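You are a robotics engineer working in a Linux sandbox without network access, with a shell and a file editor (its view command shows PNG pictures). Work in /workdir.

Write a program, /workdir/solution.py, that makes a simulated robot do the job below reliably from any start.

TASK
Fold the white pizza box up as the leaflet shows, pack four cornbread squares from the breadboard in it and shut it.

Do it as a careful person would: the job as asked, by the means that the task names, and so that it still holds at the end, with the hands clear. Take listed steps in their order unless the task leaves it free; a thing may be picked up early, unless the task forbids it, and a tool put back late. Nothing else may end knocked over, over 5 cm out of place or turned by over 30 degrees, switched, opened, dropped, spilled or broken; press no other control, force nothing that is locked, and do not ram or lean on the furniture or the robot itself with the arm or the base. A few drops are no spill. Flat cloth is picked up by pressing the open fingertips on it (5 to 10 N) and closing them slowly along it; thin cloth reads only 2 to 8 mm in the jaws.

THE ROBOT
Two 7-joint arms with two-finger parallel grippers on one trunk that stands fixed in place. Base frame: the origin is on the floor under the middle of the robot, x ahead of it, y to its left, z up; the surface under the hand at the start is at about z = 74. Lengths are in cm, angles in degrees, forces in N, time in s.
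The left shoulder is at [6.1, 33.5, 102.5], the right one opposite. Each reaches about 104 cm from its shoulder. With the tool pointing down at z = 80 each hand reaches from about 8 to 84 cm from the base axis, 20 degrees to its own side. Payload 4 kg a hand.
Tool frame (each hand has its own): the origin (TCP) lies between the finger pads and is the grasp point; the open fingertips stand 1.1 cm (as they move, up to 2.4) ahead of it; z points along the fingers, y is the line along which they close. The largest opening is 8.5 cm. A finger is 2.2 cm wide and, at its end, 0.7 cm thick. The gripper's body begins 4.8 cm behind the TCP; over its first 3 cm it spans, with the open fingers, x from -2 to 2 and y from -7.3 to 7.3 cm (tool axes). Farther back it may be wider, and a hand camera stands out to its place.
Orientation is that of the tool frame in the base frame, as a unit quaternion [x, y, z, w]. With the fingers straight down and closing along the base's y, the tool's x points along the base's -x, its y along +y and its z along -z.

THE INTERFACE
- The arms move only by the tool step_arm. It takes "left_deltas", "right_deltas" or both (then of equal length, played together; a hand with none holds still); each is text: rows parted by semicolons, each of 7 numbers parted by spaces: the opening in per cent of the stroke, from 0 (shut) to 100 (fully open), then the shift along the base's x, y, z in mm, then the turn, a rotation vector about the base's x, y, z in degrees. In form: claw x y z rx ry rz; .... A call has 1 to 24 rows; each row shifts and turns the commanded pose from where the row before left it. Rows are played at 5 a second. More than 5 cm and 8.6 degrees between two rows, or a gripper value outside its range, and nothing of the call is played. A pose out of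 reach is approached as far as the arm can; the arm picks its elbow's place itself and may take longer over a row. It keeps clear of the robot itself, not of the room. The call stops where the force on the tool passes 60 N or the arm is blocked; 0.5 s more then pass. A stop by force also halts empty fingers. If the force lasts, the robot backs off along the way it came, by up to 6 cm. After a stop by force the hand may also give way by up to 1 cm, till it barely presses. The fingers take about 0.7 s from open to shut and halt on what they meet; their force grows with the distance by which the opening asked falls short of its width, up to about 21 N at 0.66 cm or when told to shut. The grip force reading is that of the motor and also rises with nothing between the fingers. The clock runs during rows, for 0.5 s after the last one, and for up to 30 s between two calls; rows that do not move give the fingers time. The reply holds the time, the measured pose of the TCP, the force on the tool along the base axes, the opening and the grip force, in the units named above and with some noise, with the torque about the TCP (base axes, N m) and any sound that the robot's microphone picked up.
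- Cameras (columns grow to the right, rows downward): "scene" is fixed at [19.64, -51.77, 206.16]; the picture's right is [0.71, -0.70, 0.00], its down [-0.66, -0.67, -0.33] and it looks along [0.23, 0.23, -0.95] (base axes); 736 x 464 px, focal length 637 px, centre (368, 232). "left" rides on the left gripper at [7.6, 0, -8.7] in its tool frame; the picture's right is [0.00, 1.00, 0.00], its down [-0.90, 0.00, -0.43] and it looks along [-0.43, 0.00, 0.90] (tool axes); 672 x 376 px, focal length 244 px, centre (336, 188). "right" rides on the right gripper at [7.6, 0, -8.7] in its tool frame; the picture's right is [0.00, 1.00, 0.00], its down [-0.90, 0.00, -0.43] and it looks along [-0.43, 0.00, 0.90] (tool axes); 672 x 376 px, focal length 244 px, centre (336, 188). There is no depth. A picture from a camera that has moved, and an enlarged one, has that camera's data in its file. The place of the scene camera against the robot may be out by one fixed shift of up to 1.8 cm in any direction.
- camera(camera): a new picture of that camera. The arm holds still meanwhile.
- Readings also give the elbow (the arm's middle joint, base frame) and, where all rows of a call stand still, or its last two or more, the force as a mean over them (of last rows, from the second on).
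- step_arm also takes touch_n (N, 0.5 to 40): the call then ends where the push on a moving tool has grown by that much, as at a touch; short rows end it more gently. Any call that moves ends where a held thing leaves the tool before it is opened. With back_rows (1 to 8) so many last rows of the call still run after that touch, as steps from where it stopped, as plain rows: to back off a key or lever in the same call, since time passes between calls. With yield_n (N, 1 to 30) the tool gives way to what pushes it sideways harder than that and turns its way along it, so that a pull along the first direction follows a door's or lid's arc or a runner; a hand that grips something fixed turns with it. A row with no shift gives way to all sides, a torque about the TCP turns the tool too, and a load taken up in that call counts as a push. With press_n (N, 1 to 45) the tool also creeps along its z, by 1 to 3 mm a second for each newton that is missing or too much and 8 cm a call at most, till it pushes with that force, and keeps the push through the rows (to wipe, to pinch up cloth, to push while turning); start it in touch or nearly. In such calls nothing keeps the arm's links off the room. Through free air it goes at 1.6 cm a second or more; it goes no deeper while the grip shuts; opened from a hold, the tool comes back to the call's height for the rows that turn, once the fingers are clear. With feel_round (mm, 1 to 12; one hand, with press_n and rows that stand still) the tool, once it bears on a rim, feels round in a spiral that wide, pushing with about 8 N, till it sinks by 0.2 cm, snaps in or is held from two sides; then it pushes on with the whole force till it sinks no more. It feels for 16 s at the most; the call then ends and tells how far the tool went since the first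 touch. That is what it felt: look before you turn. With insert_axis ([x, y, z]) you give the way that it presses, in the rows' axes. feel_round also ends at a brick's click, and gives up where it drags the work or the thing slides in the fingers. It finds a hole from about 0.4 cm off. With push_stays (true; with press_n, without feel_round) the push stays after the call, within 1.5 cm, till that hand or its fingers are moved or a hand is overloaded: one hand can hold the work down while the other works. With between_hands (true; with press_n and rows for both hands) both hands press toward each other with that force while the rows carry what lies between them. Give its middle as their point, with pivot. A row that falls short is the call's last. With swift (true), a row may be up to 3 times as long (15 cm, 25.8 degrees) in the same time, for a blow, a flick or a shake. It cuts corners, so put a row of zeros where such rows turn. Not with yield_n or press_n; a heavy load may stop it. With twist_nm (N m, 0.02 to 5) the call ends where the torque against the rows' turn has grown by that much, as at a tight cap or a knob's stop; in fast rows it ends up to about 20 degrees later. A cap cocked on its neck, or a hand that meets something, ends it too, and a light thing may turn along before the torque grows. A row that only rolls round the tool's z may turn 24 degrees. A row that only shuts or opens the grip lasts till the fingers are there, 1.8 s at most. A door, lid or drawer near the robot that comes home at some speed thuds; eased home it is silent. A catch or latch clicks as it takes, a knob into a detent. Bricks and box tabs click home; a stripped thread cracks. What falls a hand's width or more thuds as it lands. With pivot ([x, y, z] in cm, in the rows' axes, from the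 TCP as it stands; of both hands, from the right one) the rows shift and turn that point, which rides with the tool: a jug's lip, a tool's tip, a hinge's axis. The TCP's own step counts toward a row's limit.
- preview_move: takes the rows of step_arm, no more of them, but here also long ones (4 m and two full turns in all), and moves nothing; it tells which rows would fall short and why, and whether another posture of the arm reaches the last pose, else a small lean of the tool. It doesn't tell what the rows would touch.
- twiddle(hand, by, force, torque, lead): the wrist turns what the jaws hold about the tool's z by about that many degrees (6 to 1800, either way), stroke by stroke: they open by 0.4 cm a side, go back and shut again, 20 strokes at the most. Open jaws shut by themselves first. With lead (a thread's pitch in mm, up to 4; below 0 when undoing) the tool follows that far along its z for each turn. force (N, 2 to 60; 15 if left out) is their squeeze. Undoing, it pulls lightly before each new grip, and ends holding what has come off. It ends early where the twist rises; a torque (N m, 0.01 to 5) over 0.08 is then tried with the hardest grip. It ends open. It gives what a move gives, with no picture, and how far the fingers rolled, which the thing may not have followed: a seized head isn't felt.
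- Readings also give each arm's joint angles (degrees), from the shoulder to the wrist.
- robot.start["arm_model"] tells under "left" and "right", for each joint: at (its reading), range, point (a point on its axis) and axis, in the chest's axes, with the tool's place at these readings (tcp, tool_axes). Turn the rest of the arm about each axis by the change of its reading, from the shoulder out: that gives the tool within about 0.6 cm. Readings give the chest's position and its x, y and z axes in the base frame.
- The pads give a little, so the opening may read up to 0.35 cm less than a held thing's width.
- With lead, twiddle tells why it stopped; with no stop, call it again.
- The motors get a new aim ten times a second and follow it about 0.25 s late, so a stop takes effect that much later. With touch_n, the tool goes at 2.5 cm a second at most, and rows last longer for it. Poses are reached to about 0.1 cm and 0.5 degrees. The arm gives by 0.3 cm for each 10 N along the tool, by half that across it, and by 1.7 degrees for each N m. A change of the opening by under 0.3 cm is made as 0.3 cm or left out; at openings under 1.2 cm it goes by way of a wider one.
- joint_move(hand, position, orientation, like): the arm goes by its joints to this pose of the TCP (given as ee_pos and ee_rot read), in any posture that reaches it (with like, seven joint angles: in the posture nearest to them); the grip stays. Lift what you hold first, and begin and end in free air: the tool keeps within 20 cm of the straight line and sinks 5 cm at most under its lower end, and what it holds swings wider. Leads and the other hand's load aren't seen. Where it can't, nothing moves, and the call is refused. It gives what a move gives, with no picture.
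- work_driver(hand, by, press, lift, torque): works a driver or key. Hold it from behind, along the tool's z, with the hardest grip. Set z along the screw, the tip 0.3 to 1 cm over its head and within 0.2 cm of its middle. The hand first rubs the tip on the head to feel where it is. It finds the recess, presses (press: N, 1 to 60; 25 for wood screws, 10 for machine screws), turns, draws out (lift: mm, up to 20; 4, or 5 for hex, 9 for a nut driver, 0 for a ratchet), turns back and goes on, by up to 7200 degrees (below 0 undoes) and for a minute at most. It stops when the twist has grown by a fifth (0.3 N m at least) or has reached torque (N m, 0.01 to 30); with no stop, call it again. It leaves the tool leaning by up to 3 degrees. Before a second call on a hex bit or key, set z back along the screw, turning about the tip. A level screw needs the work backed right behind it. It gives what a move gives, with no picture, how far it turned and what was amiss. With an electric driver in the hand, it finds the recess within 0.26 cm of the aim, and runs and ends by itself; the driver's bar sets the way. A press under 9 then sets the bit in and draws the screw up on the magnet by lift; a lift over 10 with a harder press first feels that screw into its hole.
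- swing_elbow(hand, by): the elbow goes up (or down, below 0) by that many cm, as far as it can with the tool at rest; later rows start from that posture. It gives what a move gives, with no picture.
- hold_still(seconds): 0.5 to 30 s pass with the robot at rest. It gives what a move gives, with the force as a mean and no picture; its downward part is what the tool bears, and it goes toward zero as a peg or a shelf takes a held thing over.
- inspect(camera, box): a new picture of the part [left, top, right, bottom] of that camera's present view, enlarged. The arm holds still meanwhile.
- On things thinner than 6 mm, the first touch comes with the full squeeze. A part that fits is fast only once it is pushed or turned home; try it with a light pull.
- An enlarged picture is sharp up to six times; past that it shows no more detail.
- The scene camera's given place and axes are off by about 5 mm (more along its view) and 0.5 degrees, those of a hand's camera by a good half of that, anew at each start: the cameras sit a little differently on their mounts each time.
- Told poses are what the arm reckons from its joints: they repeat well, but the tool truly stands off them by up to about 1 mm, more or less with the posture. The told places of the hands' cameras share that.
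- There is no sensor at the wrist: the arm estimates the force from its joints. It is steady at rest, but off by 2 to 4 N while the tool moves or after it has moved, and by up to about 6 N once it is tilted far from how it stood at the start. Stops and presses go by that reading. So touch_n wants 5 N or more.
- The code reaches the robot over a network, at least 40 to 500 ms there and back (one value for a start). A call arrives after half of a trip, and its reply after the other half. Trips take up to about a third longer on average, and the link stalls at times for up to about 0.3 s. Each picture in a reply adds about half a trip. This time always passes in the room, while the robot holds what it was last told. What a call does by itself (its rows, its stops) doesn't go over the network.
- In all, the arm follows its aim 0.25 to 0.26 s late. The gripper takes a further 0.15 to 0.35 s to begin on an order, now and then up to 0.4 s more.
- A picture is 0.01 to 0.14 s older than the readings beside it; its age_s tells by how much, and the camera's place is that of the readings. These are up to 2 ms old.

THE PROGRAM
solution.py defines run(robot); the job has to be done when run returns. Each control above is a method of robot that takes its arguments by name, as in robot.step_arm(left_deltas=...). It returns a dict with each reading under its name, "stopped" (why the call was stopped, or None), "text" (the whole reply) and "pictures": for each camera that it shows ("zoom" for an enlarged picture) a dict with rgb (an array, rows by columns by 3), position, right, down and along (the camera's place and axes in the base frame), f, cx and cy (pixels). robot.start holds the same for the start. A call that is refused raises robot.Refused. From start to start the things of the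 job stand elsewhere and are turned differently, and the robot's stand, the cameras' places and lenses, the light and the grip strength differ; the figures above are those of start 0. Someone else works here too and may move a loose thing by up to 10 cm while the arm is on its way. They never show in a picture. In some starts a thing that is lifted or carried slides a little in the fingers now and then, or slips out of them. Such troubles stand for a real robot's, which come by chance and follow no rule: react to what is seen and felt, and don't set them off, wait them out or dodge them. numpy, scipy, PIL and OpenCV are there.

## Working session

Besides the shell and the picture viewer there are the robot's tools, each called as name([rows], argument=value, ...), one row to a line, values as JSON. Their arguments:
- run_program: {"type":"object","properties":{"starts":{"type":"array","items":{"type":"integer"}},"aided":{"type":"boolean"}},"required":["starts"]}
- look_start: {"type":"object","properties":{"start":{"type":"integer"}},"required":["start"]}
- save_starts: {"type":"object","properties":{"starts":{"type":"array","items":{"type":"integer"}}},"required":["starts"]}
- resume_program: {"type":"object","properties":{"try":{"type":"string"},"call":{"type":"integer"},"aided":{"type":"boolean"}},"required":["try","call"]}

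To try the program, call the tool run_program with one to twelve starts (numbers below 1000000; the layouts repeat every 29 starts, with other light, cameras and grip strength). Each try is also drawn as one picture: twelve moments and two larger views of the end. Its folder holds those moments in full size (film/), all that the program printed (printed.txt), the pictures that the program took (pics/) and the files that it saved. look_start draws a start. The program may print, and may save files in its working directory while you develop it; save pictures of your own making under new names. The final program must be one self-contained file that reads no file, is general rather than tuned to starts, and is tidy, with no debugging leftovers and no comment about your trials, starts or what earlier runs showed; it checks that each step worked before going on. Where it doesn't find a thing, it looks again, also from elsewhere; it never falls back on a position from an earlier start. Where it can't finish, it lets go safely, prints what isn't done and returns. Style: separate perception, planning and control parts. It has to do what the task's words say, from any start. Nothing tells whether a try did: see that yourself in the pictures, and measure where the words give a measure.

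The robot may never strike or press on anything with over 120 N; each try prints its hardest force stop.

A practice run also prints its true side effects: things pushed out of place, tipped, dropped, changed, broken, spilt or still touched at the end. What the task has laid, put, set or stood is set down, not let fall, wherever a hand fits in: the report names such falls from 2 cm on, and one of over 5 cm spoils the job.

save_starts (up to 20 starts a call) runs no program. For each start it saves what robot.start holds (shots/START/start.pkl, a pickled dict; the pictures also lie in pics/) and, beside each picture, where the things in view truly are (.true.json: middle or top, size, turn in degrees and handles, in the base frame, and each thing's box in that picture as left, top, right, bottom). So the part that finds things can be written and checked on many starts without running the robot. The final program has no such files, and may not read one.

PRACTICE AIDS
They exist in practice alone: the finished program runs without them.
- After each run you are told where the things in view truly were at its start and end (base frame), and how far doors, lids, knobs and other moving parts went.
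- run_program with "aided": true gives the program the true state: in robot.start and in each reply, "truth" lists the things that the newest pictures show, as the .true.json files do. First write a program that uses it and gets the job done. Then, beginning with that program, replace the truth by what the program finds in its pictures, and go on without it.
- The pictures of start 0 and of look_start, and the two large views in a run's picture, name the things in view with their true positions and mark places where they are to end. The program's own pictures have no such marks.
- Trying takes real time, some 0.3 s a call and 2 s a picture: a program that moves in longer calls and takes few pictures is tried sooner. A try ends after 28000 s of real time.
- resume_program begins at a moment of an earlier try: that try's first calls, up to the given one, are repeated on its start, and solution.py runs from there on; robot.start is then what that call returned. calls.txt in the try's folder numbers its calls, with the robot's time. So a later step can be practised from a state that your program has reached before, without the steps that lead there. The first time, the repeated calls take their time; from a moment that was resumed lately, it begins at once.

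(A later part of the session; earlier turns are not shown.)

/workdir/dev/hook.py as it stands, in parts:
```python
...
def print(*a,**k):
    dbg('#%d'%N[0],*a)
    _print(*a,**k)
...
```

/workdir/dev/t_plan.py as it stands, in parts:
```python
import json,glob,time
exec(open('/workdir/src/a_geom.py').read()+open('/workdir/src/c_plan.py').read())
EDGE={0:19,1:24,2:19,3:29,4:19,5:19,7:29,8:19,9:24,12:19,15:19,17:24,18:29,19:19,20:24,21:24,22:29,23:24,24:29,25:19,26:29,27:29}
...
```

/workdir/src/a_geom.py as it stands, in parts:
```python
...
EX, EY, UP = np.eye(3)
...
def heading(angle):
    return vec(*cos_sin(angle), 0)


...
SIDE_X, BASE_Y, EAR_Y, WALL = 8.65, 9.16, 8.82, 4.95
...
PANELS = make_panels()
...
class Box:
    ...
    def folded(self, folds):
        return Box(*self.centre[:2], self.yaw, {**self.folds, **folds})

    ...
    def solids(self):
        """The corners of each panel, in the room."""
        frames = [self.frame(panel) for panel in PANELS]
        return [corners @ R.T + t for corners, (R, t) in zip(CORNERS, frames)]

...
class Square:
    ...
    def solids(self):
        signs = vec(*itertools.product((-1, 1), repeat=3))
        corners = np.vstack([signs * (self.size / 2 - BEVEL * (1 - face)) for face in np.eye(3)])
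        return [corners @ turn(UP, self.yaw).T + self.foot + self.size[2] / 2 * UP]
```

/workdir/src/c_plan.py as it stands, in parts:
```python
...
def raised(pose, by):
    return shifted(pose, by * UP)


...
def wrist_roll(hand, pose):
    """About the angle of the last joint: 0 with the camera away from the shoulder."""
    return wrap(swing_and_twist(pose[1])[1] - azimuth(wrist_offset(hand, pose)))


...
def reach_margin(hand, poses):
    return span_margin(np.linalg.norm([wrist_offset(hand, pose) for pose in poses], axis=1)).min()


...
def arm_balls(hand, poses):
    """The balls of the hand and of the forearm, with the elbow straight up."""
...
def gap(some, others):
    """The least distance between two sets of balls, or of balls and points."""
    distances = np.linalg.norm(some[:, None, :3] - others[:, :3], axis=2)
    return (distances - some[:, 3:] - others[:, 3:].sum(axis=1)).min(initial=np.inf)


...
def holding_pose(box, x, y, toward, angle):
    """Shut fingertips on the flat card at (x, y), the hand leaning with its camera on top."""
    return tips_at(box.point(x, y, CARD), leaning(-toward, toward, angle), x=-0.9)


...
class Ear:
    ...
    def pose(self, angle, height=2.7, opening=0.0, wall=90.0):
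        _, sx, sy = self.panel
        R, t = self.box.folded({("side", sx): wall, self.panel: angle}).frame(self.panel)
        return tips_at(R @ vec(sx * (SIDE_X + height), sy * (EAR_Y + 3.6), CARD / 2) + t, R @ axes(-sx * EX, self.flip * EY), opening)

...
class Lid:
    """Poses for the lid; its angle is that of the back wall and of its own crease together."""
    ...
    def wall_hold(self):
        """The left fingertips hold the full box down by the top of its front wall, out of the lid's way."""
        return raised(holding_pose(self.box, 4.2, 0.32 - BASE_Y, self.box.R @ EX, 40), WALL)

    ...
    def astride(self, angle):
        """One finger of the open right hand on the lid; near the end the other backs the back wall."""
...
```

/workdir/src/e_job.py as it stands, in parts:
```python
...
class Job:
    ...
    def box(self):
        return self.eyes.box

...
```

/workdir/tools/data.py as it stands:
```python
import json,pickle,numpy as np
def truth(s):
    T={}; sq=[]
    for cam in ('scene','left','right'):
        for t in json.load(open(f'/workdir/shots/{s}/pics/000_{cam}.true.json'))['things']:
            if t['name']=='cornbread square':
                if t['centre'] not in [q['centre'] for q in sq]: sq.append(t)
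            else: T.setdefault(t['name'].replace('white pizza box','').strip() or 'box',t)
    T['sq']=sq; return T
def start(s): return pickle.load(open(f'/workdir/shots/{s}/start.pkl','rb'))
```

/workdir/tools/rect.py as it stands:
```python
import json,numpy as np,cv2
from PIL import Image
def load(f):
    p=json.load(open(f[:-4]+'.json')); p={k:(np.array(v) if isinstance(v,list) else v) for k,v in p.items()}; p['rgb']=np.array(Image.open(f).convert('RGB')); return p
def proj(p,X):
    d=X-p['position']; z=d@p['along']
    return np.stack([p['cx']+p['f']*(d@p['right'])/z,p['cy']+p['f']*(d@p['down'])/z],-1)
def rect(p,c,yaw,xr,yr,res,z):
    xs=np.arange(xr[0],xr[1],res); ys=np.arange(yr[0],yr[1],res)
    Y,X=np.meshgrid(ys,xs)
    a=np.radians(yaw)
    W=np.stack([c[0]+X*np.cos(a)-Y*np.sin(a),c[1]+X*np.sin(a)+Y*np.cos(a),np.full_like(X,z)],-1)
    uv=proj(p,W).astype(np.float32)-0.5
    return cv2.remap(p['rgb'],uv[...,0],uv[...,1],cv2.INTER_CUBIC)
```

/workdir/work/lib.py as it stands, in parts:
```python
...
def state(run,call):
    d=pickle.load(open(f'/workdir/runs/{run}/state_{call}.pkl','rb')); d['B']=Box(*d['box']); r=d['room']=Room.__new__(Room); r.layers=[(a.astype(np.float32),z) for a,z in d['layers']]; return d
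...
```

View /workdir/runs/047_start3/film.png

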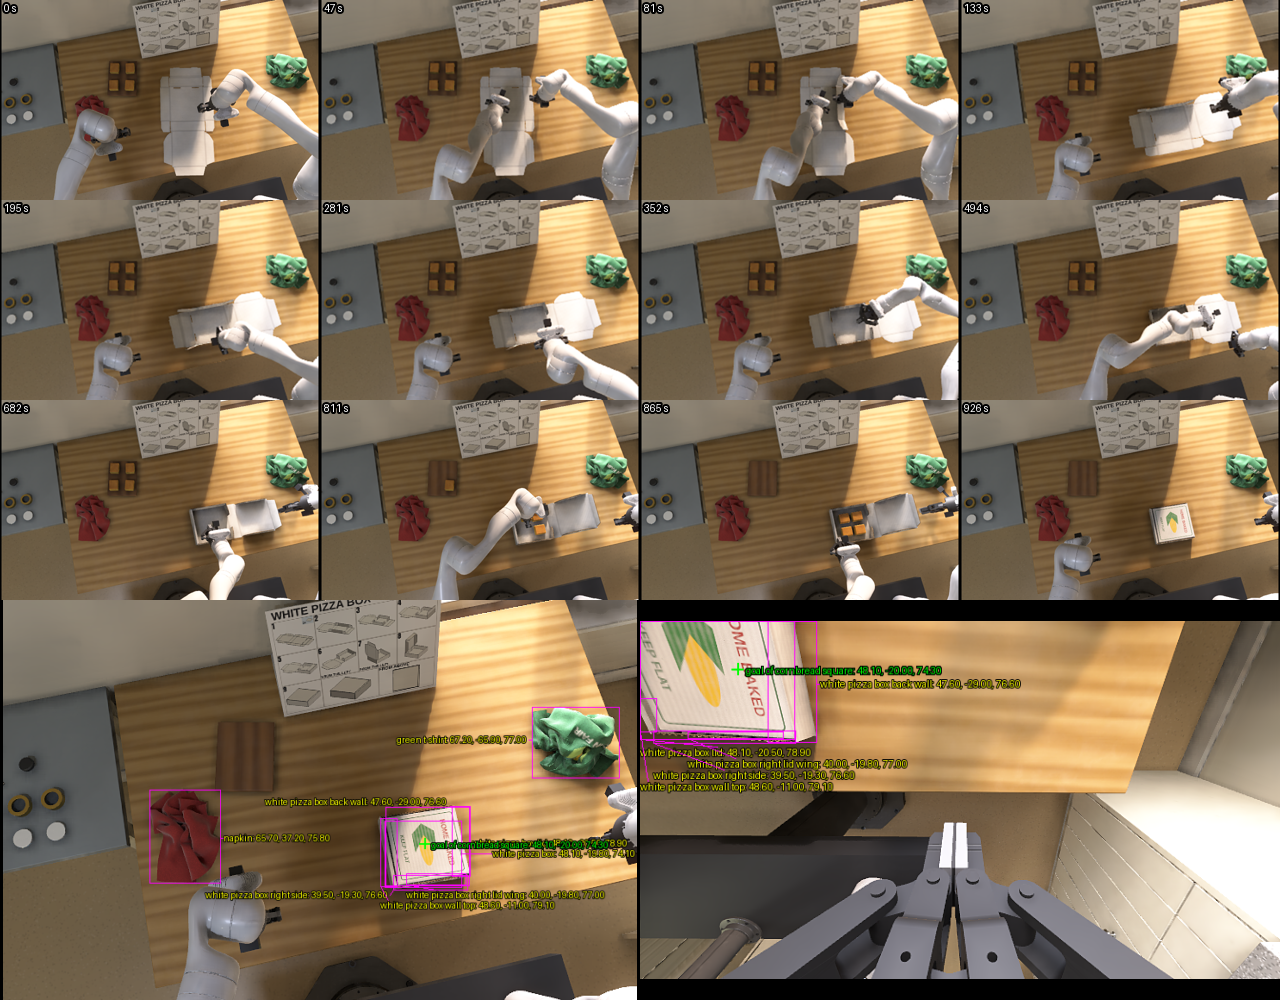

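```bash
cd /workdir && cat > tools/lg <<'EOF'
#!/bin/bash
# lg RUN PATTERN KEEP : log lines matching PATTERN, truth limited to KEEP keys
python3 - "$@" <<'PY'
import sys,re
run,pat,keep=sys.argv[1:4]; keep=set(keep.split(','))
L=open(f'/workdir/runs/{run}/log.txt').read().split('\n')
rng=re.fullmatch(r'(\d+)-(\d+)',pat); cur=0
for l in L:
    m=re.match(r'#(\d+)',l); cur=int(m[1]) if m else cur
    if (int(rng[1])<=cur<=int(rng[2]) and ' pic ' not in l and 'wood 0.0' not in l) if rng else re.search(pat,l):
        if 'all' not in keep: l=re.sub(r' (\w+)=-?\d+',lambda m:m[0] if m[1] in keep or m[1]=='t' else '',l)
        print(re.sub(r'; the commanded pose.*','',l.replace('<module>/',''))[:210])
PY
EOF
chmod +x tools/lg; tools/lg 047_start3 1-30 bw,l,lf,wt; tools/lg 047_start3 100-140 bw,l,lf,wt,rlw,llw
```

```text
#1 t=678 raise_lid/travel R e(0,0,0) F(0,2,2) w4.25 | (47.9 -19.9 177) lf=50
#2 t=682 hold_down/travel L e(0,0,0) F(0,-2,-2) w0.00 R e(0,0,0) F(0,2,1) w4.25 | (47.9 -19.9 177) lf=50 wt=86
#5 t=684 hold_down/press L e(0,0,0) F(0,-1,-2) w0.00 R e(0,0,0) F(0,2,1) w4.25 | (47.9 -19.9 177) lf=50 wt=86
#6 t=685 hold_down/press L e(0.1,0,0.5) F(0,0,5) w0.00 R e(0,0,0) F(0,2,1) w4.25 | (47.9 -19.9 177) lf=50 wt=86
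#7 t=686 hold_down/press L e(0.2,-0.2,0.9) F(0,-1,10) w0.00 R e(0,0,0) F(0,2,1) w4.25 | (47.9 -19.9 177) lf=50 wt=86
#8 t=687 hold_down/press L e(0.3,-0.2,1.4) F(-1,2,17) w0.00 R e(0,0,0.1) F(0,2,1) w4.25 | (47.9 -19.9 177) lf=50 wt=86
#9 t=687 hold_down/press L e(0.3,-0.5,1.4) F(2,-5,14) w0.00 R e(0,0,0) F(0,2,1) w4.25 | (47.9 -19.9 177) lf=50 wt=86
#11 t=690 raise_lid L e(0.3,-0.5,1.4) F(2,-4,14) w0.00 R e(0,0.1,0.1) F(1,4,3) w0.31 | (47.9 -19.9 177) lf=60 wt=86
#12 t=691 raise_lid/pinch L e(0.3,-0.5,1.4) F(2,-4,15) w0.00 R e(0,0.1,0.1) F(1,4,3) w0.31 | (47.9 -19.9 177) lf=60 wt=86
#13 t=696 raise_lid L e(0.4,-0.6,1.4) F(3,-4,13) w0.00 | (48.0 -20.0 178) bw=74 l=8 lf=37 wt=86
#14 t=698 raise_lid L e(0.4,-0.5,1.4) F(3,-3,14) w0.00 | (48.0 -19.9 178) bw=90 l=12 lf=34 wt=86
#15 t=704 raise_lid L e(0.4,-0.5,1.4) F(3,-3,14) w0.00 | (48.0 -19.8 178) bw=90 l=12 lf=34 wt=86
#16 t=707 raise_lid L e(0.3,-0.5,1.4) F(3,-3,14) w0.00 R e(0,0.1,0.1) F(0,7,-3) w0.39 | (47.9 -19.9 178) bw=43 lf=48 wt=86
#17 t=709 raise_lid L e(0.3,-0.5,1.4) F(4,-3,14) w0.00 R e(-0.1,0.1,0.2) F(1,1,2) w3.00 | (47.9 -19.9 177) bw=39 lf=50 wt=86
#18 t=710 raise_lid L e(0.3,-0.5,1.4) F(3,-3,14) w0.00 | (47.9 -19.9 177) bw=39 lf=50 wt=86
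#19 t=712 raise_lid/lift_off L e(0.1,0,0) F(0,-1,-4) w0.00 | (47.9 -19.9 178) bw=39 lf=50 wt=86
#20 t=713 raise_lid/lift_off L e(-0.1,0,0) F(0,-1,-4) w0.00 | (47.9 -19.9 178) bw=39 lf=50 wt=86
#21 t=716 rest/travel  | (47.9 -19.9 178) bw=39 lf=50
#22 t=718 view_from/travel  | (47.9 -19.9 178) bw=39 lf=50 wt=86
#24 t=721 view_from/travel  | (47.9 -19.9 178) bw=39 lf=50 wt=86
   share 0.91
#25 SEEN t=721 (48.0 -20.0 177) bw=38 l=1 lf=56 wt=82
     TRUE (47.9 -19.9 178) bw=39 lf=50 wt=86
#26 t=726 rest/travel  | (47.9 -19.9 178) bw=39 lf=50 wt=86
#27 t=729 view_from/travel  | (47.9 -19.9 178) lf=50 wt=86
   squares [] true [(78.0, 23.6, 76.5, 80), (76.2, 15.8, 76.5, 75), (85.2, 13.8, 76.5, 81), (87.0, 21.7, 76.5, 77)]
#29 t=733 view_from/travel L e(0,0,0) F(0,-1,-1) w0.00 | (47.9 -19.9 178) bw=39 lf=50
   squares [(76.2, 15.7, 75.0, 76), (78.0, 23.4, 75.0, 79), (85.1, 13.6, 75.0, 80), (86.9, 21.4, 75.0, 76)] true [(78.0, 23.6, 76.5, 80), (76.2, 15.8, 76.5, 75), (85.2, 13.8, 76.5, 81), (87.0, 21.7, 76.5, 77)]
#100 t=856 view_from/travel  | (47.9 -19.9 178) bw=39 llw=94 lf=50 rlw=93 wt=86
   share 0.90
#101 SEEN t=856 (48.0 -19.9 177) bw=38 l=1 lf=56 llw=96 rlw=96 wt=82
     TRUE (47.9 -19.9 178) bw=39 llw=94 lf=50 rlw=93 wt=86
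#102 t=862 shut/travel R e(0,0,0) F(0,3,2) w7.49 | (47.9 -19.9 178) bw=39 llw=94 lf=50 rlw=93
#103 t=865 hold_down/travel L e(0,0,0) F(0,-1,-3) w0.00 R e(0,0,0) F(-1,3,3) w7.49 | (47.9 -19.9 178) llw=94 lf=50 rlw=93 wt=86
#106 t=867 hold_down/press L e(0,0.1,0) F(1,-1,-3) w0.00 R e(0,0,0) F(-1,3,3) w7.49 | (47.9 -19.9 178) llw=94 lf=50 rlw=93 wt=86
#107 t=868 hold_down/press L e(0.1,0,0.5) F(0,-1,5) w0.00 R e(0,0,0) F(-1,3,3) w7.49 | (47.9 -19.9 177) llw=94 lf=50 rlw=93 wt=86
#108 t=869 hold_down/press L e(0.3,0,0.9) F(0,0,12) w0.00 R e(0,0,0.1) F(-1,3,3) w7.49 | (47.9 -19.9 177) llw=94 lf=50 rlw=93 wt=86
#109 t=870 hold_down/press L e(0.4,-0.1,1.4) F(1,0,20) w0.00 R e(0,0,0.1) F(-1,3,3) w7.49 | (47.9 -19.9 178) llw=94 lf=50 rlw=93 wt=86
#110 t=871 hold_down/press L e(0.4,-0.2,1.2) F(2,-2,16) w0.00 R e(0,0,0.1) F(-1,3,3) w7.49 | (47.9 -19.9 178) llw=94 lf=50 rlw=93 wt=86
#112 t=872 shut L e(0.4,-0.1,1.2) F(2,-2,16) w0.00 R e(0,0,0) F(0,2,1) w7.49 | (47.9 -19.9 178) llw=94 lf=50 rlw=93 wt=86
#113 t=878 shut L e(0.4,-0.1,1.2) F(2,-2,16) w0.00 R e(0,0,0) F(1,1,2) w7.49 | (47.9 -19.9 178) bw=83 llw=94 l=5 lf=50 rlw=93 wt=86
#114 t=883 shut L e(0.4,-0.1,1.2) F(2,-1,16) w0.00 R e(0,-0.1,0.1) F(1,-1,7) w7.60 | (47.9 -19.9 178) bw=90 llw=94 l=53 lf=50 rlw=120 wt=86
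#115 t=884 shut L e(0.3,-0.1,1.2) F(2,-1,15) w0.00 R e(0,-0.1,0.2) F(-1,-2,9) w7.68 | (47.9 -19.9 178) bw=90 llw=94 l=54 lf=50 rlw=121 wt=86
#116 t=886 shut/lift_off L e(0,0.1,-0.1) F(-1,0,-6) w0.00 R e(0.1,-0.1,0.2) F(1,-1,10) w7.68 | (48.1 -19.7 177) bw=90 llw=94 l=53 lf=50 rlw=121 wt=86
#117 t=887 shut/lift_off L e(0,0.1,0) F(0,-1,-3) w0.00 R e(0,0,-0.1) F(1,1,4) w7.53 | (48.1 -19.6 177) bw=90 llw=94 l=57 lf=50 rlw=93 wt=86
#118 t=892 shut/travel L e(0,0,0) F(0,-1,0) w0.00 R e(0,-0.1,0) F(0,1,4) w7.53 | (48.1 -19.6 177) bw=90 llw=94 l=56 lf=50 rlw=93 wt=86
#119 t=893 shut L e(0,0,0) F(1,-1,1) w0.00 R e(0,-0.1,0) F(0,1,4) w7.53 | (48.1 -19.6 177) bw=90 llw=94 l=56 lf=50 rlw=93 wt=86
#120 t=896 shut/tuck_flap L e(0,0.1,0) F(1,2,1) w0.00 R e(0,-0.1,-0.1) F(2,-2,2) w7.57 | (48.2 -19.8 177) bw=86 llw=94 l=77 lf=103 rlw=93 wt=86
#121 t=898 shut/tuck_flap L e(0,0.2,-0.2) F(1,2,0) w0.00 R e(-0.1,-0.1,0.2) F(0,-2,6) w7.68 | (48.1 -19.8 177) bw=87 llw=94 l=82 lf=107 rlw=93 wt=86
#122 t=900 shut/tuck_flap L e(0,0,0) F(0,-3,0) w0.00 R e(0,0,0) F(2,0,3) w7.53 | (48.1 -19.8 177) bw=87 llw=94 l=84 lf=92 rlw=93 wt=86 stopped in row 5 (right hand): the held thing left the tool
#123 t=901 shut/tuck_flap L e(0,-0.1,0) F(0,-2,0) w0.00 R e(-0.1,0,0) F(2,1,1) w7.49 | (48.1 -19.8 177) bw=87 llw=94 l=84 lf=91 rlw=93 wt=86
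#124 t=902 shut L e(0.1,-0.1,0) F(0,0,0) w0.00 R e(0,0,0) F(2,1,1) w7.49 | (48.1 -19.8 177) bw=87 llw=94 l=84 lf=91 rlw=93 wt=86
#125 t=905 shut L e(0.1,0,0) F(1,-1,2) w0.00 R e(0,0,0) F(1,1,1) w7.49 | (48.1 -19.8 177) bw=88 llw=93 l=93 lf=87 rlw=93 wt=86
#126 t=907 shut L e(0.1,0,0) F(1,-1,1) w0.00 R e(0,0,0) F(1,2,0) w7.49 | (48.1 -19.8 177) bw=88 llw=93 l=93 lf=86 rlw=93 wt=86
#127 t=910 shut L e(0.1,0,0) F(1,-1,1) w0.00 R e(0,0,0) F(1,2,0) w7.49 | (48.1 -19.8 177) bw=88 llw=93 l=93 lf=86 rlw=93 wt=86
#128 t=912 shut L e(0,0,-0.1) F(1,-1,0) w0.00 R e(0,0,0) F(1,2,0) w7.49 | (48.1 -19.8 177) bw=88 llw=93 l=93 lf=86 rlw=93 wt=86
#129 t=916 rest/travel R e(0,0,0) F(1,2,0) w7.49 | (48.1 -19.8 177) bw=88 llw=93 l=93 lf=86 rlw=93 wt=86
#130 t=918 view_from/travel  | (48.1 -19.8 177) bw=88 llw=93 l=93 lf=86 rlw=93 wt=86
#132 t=920 view_from/travel  | (48.1 -19.8 177) bw=88 llw=93 l=93 lf=86 rlw=93 wt=86
   share 0.92
#133 SEEN t=920 (48.2 -20.2 177) bw=92 l=87 lf=88 llw=96 rlw=95 wt=82
     TRUE (48.1 -19.8 177) bw=88 llw=93 l=93 lf=86 rlw=93 wt=86
#134 t=922 let_go/unload  | (48.1 -19.8 177) bw=88 llw=93 l=93 lf=86 rlw=93 wt=86
#135 t=923 let_go/unload  | (48.1 -19.8 177) bw=88 llw=93 l=93 lf=86 rlw=93 wt=86
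#136 t=926 rest/travel  | (48.1 -19.8 177) bw=88 llw=93 l=93 rlw=93 wt=86
#136 END t=926
```

```bash
cd /workdir && cat > work/t16.py <<'EOF'
from lib import *
d=state('046_start3',289); B=d['B']
# finer hand model
def pts(pose):
    P=[]
    for z,hy in ((2.4,.7),(1.7,1.25),(-2.2,2.9),(-4.3,4.5),(-6.5,6.2),(-9,4)):
        for y in np.linspace(-hy,hy,9):
            for x in (-1.7,1.7) if z<0 else (-1.1,1.1): P.append((x,y,z))
    P+=list(itertools.product((4,6.5,9),np.linspace(-5,5,6),(-13,-16)))+list(itertools.product((6.5,9.8),(-1.6,1.6),(-8.4,-11.6)))
    return np.c_[np.array(P)@pose[1].T+pose[0],np.zeros(len(P))]
for x,sw,lean in ((4.2,0,40),(5.5,-25,42),(5,-30,45),(5,-40,45),(4.2,-45,45),(6,-20,46),(3,-60,55)):
    h=raised(holding_pose(B,x,0.32-BASE_Y,heading(B.yaw+sw),lean),WALL); p=pts(h); out=[]
    for T in (110,120,130,140,145,149):
        b=B.folded({'back':90,'lid':T-90,'flap':50}); S=[c for n,c in zip(PANELS,b.solids()) if n in ('lid','flap',('wing',1))]
        r=np.vstack([np.linspace(a,c,25) for s in S for a,c in itertools.combinations(s[::2],2)])
        out.append(round(gap(p,r),1))
    print(x,sw,lean,out,round(reach_margin('left',[h])),round(wrist_roll('left',h)),round(gap(arm_balls('left',[h]),arm_balls('right',[Lid(B).astride(149)])),1))
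EOF
cd work && python3 t16.py
```

```text
4.2 0 40 [np.float64(3.2), np.float64(1.7), np.float64(0.5), np.float64(0.4), np.float64(0.4), np.float64(0.4)] 21 65 10.9
5.5 -25 42 [np.float64(6.1), np.float64(3.5), np.float64(2.2), np.float64(1.8), np.float64(1.1), np.float64(1.0)] 13 34 14.3
5 -30 45 [np.float64(7.2), np.float64(3.9), np.float64(2.4), np.float64(2.1), np.float64(1.4), np.float64(1.3)] 11 27 14.2
5 -40 45 [np.float64(7.4), np.float64(4.1), np.float64(2.5), np.float64(2.7), np.float64(1.9), np.float64(1.5)] 10 11 14.2
4.2 -45 45 [np.float64(7.5), np.float64(4.2), np.float64(2.5), np.float64(2.8), np.float64(2.3), np.float64(1.1)] 10 2 13.9
6 -20 46 [np.float64(7.1), np.float64(3.9), np.float64(2.4), np.float64(2.0), np.float64(1.0), np.float64(0.8)] 12 44 14.5
3 -60 55 [np.float64(10.1), np.float64(6.8), np.float64(4.6), np.float64(4.2), np.float64(3.5), np.float64(2.1)] 8 -26 13.9
```

```bash
cd /workdir && python3 - <<'EOF'
f='src/c_plan.py'; s=open(f).read()
a="raised(holding_pose(self.box, 4.2, 0.32 - BASE_Y, self.box.R @ EX, 40), WALL)"
assert a in s
open(f,'w').write(s.replace(a,"raised(holding_pose(self.box, 5, 0.32 - BASE_Y, heading(self.box.yaw - 35), 46), WALL)"))
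EOF
cat work/mock.py | head -70; ./mkdev
```

```text
exec(open('work/lib.py').read())
for _f in ('d_ctrl','e_job'): exec(compile(open(f'/workdir/src/{_f}.py').read(),f'/workdir/src/{_f}.py','exec'))
import pickle,traceback,os
class Robot:
    class Refused(Exception): pass
    def __init__(s,n):
        st=pickle.load(open(f'shots/{n}/start.pkl','rb')); s.t=0; s.worst={}; s.job=None
        s.p={h:(vec(*st[h+'_ee_pos']),Rotation.from_quat(st[h+'_ee_rot']).as_matrix(),8.5) for h in HANDS}; s.roll={h:wrist_roll(h,s.p[h]) for h in HANDS}; s.start=s.reply()
    def reply(s):
        r=dict(stopped=None,text='',time_s=s.t); names=[f.name for f in traceback.extract_stack()]
        if 'lock_front_wall' in names: r['text']='click'
        for h in HANDS:
            p=s.p[h]; w=p[2]
            if w<0.3 and 'travel' not in names: w=0.3
            if 'lock_front_wall' in names and abs(w-0.5)<1e-3: w=0.92
            if 'transfer' in names and 4.1<w<4.4: w=4.48
            r.update({h+'_ee_pos':p[0],h+'_ee_rot':Rotation.from_matrix(p[1]).as_quat(),h+'_grip_width':w,h+'_ft_force':[0,0,0],h+'_joint angles':[0]*6+[s.roll[h]*(-1 if h=='left' else 1)]})
        return r
    def note(s,k,v,who):
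        if v<s.worst.get((k,who),99): s.worst[k,who]=v
    def step_arm(s,left_deltas=None,right_deltas=None,**o):
        rows={h:[vec(*map(float,r.split())) for r in d.split(';')] for h,d in (('left',left_deltas),('right',right_deltas)) if d}
        who='/'.join([f.name for f in traceback.extract_stack() if f.name not in ('<module>','run','carry_out','follow','move','call','step_arm','<lambda>')][-3:])
        for i in range(len(next(iter(rows.values())))):
            for h in rows:
                r=rows[h][i]; assert np.linalg.norm(r[1:4])<=50 and np.linalg.norm(r[4:])<=8.6 and 0<=r[0]<=100,(who,r)
                p=s.p[h]; s.p[h]=p=(p[0]+r[1:4]/10,rotation(r[4:])@p[1],r[0]*STROKE/100); s.roll[h]+=wrap(wrist_roll(h,p)-s.roll[h])
                s.note('reach',reach_margin(h,[p]),who); s.note('roll',(165-abs(s.roll[h]))/10,who)
                if s.job and s.job.eyes.room and s.t>20: s.note('room',room_gap(s.job.eyes.room,balls([p]))+1,who)
                if 'travel' in who and s.job and s.job.box:
                    rims=s.job.box.rims(); s.note('box',gap(balls([p]),rims[rims[:,2]>75]),who)
            s.note('gap',gap(balls([s.p['left']]),balls([s.p['right']])),who+'+'+'+'.join(rows)); os.environ.get('V') and os.environ['V'] in who and print(who[-20:],*rows,np.round(s.p[h][0]),round(s.roll[h]),round(gap(balls([s.p['left']]),balls([s.p['right']])),1)); s.t+=0.2
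        s.t+=0.7; return s.reply()
    def hold_still(s,seconds): s.t+=seconds; return s.reply()
    def camera(s,camera): s.t+=0.3; return dict(pictures={camera:None})
def play(n):
    G=globals(); r=Robot(n); j=r.job=Job(r); tb=fine_truth(n); loose=true_squares(n); packed=[]
    class FakeView:
        error=np.zeros(6)
        def __init__(s,*a): pass
    G.update(View=FakeView,search_box=lambda *a:tb,fit_box=lambda *a,**k:(tb,1),calibrate=lambda *a:np.zeros(6),find_squares=lambda v:loose+packed,wood_instead=lambda *a:0,refit_box=lambda v,b,c:(b,1))
    room=true_room.__wrapped__(n) if 0 else ROOMS[n]; G['Room']=lambda *a:room
    Job.find_edge=lambda s,h,c,p:(s.arms.move(h,[c.push(c.length,0)]),15)[1]
    Arms.press=lambda s,h,p,f,b:s.move(h,[p])
    def transfer(s,slot):
        q,_=choose_square(loose,s.box,slot); _tr(s,slot); loose.remove(q); packed.append(Square(*s.box.point(*slot),s.box.yaw))
    Job.transfer=transfer; j.run()
    print(n,'t=%.0f'%r.t,*['| %s %.1f %s'%(k[0],v,k[1].replace('play/','')) for k,v in sorted(r.worst.items()) if v<0 and 'look_round' not in k[1] and not (k[0]=='room' and 'transfer/transfer' in k[1])])
_tr=Job.transfer
ns=list(map(int,sys.argv[1:])) or range(29); ROOMS={n:true_room(n) for n in ns}
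for n in ns: play(n)
```

```bash
cd /workdir && sed -i "s/find_squares=lambda v:loose+packed/find_squares=lambda v,b,packed=False,P=packed:P[:] if packed else loose[:]/; s/if 'transfer' in names and 4.1<w<4.4/if 'transfer' in names and 4.1<w<4.4/" work/mock.py && timeout 500 python3 work/mock.py 1 2 5 2>&1 | cut -c1-400
```

```text
1 t=815 | reach -0.6 shut/lift_off | reach -0.1 shut/hold_down/travel
2 t=833
5 t=842
```

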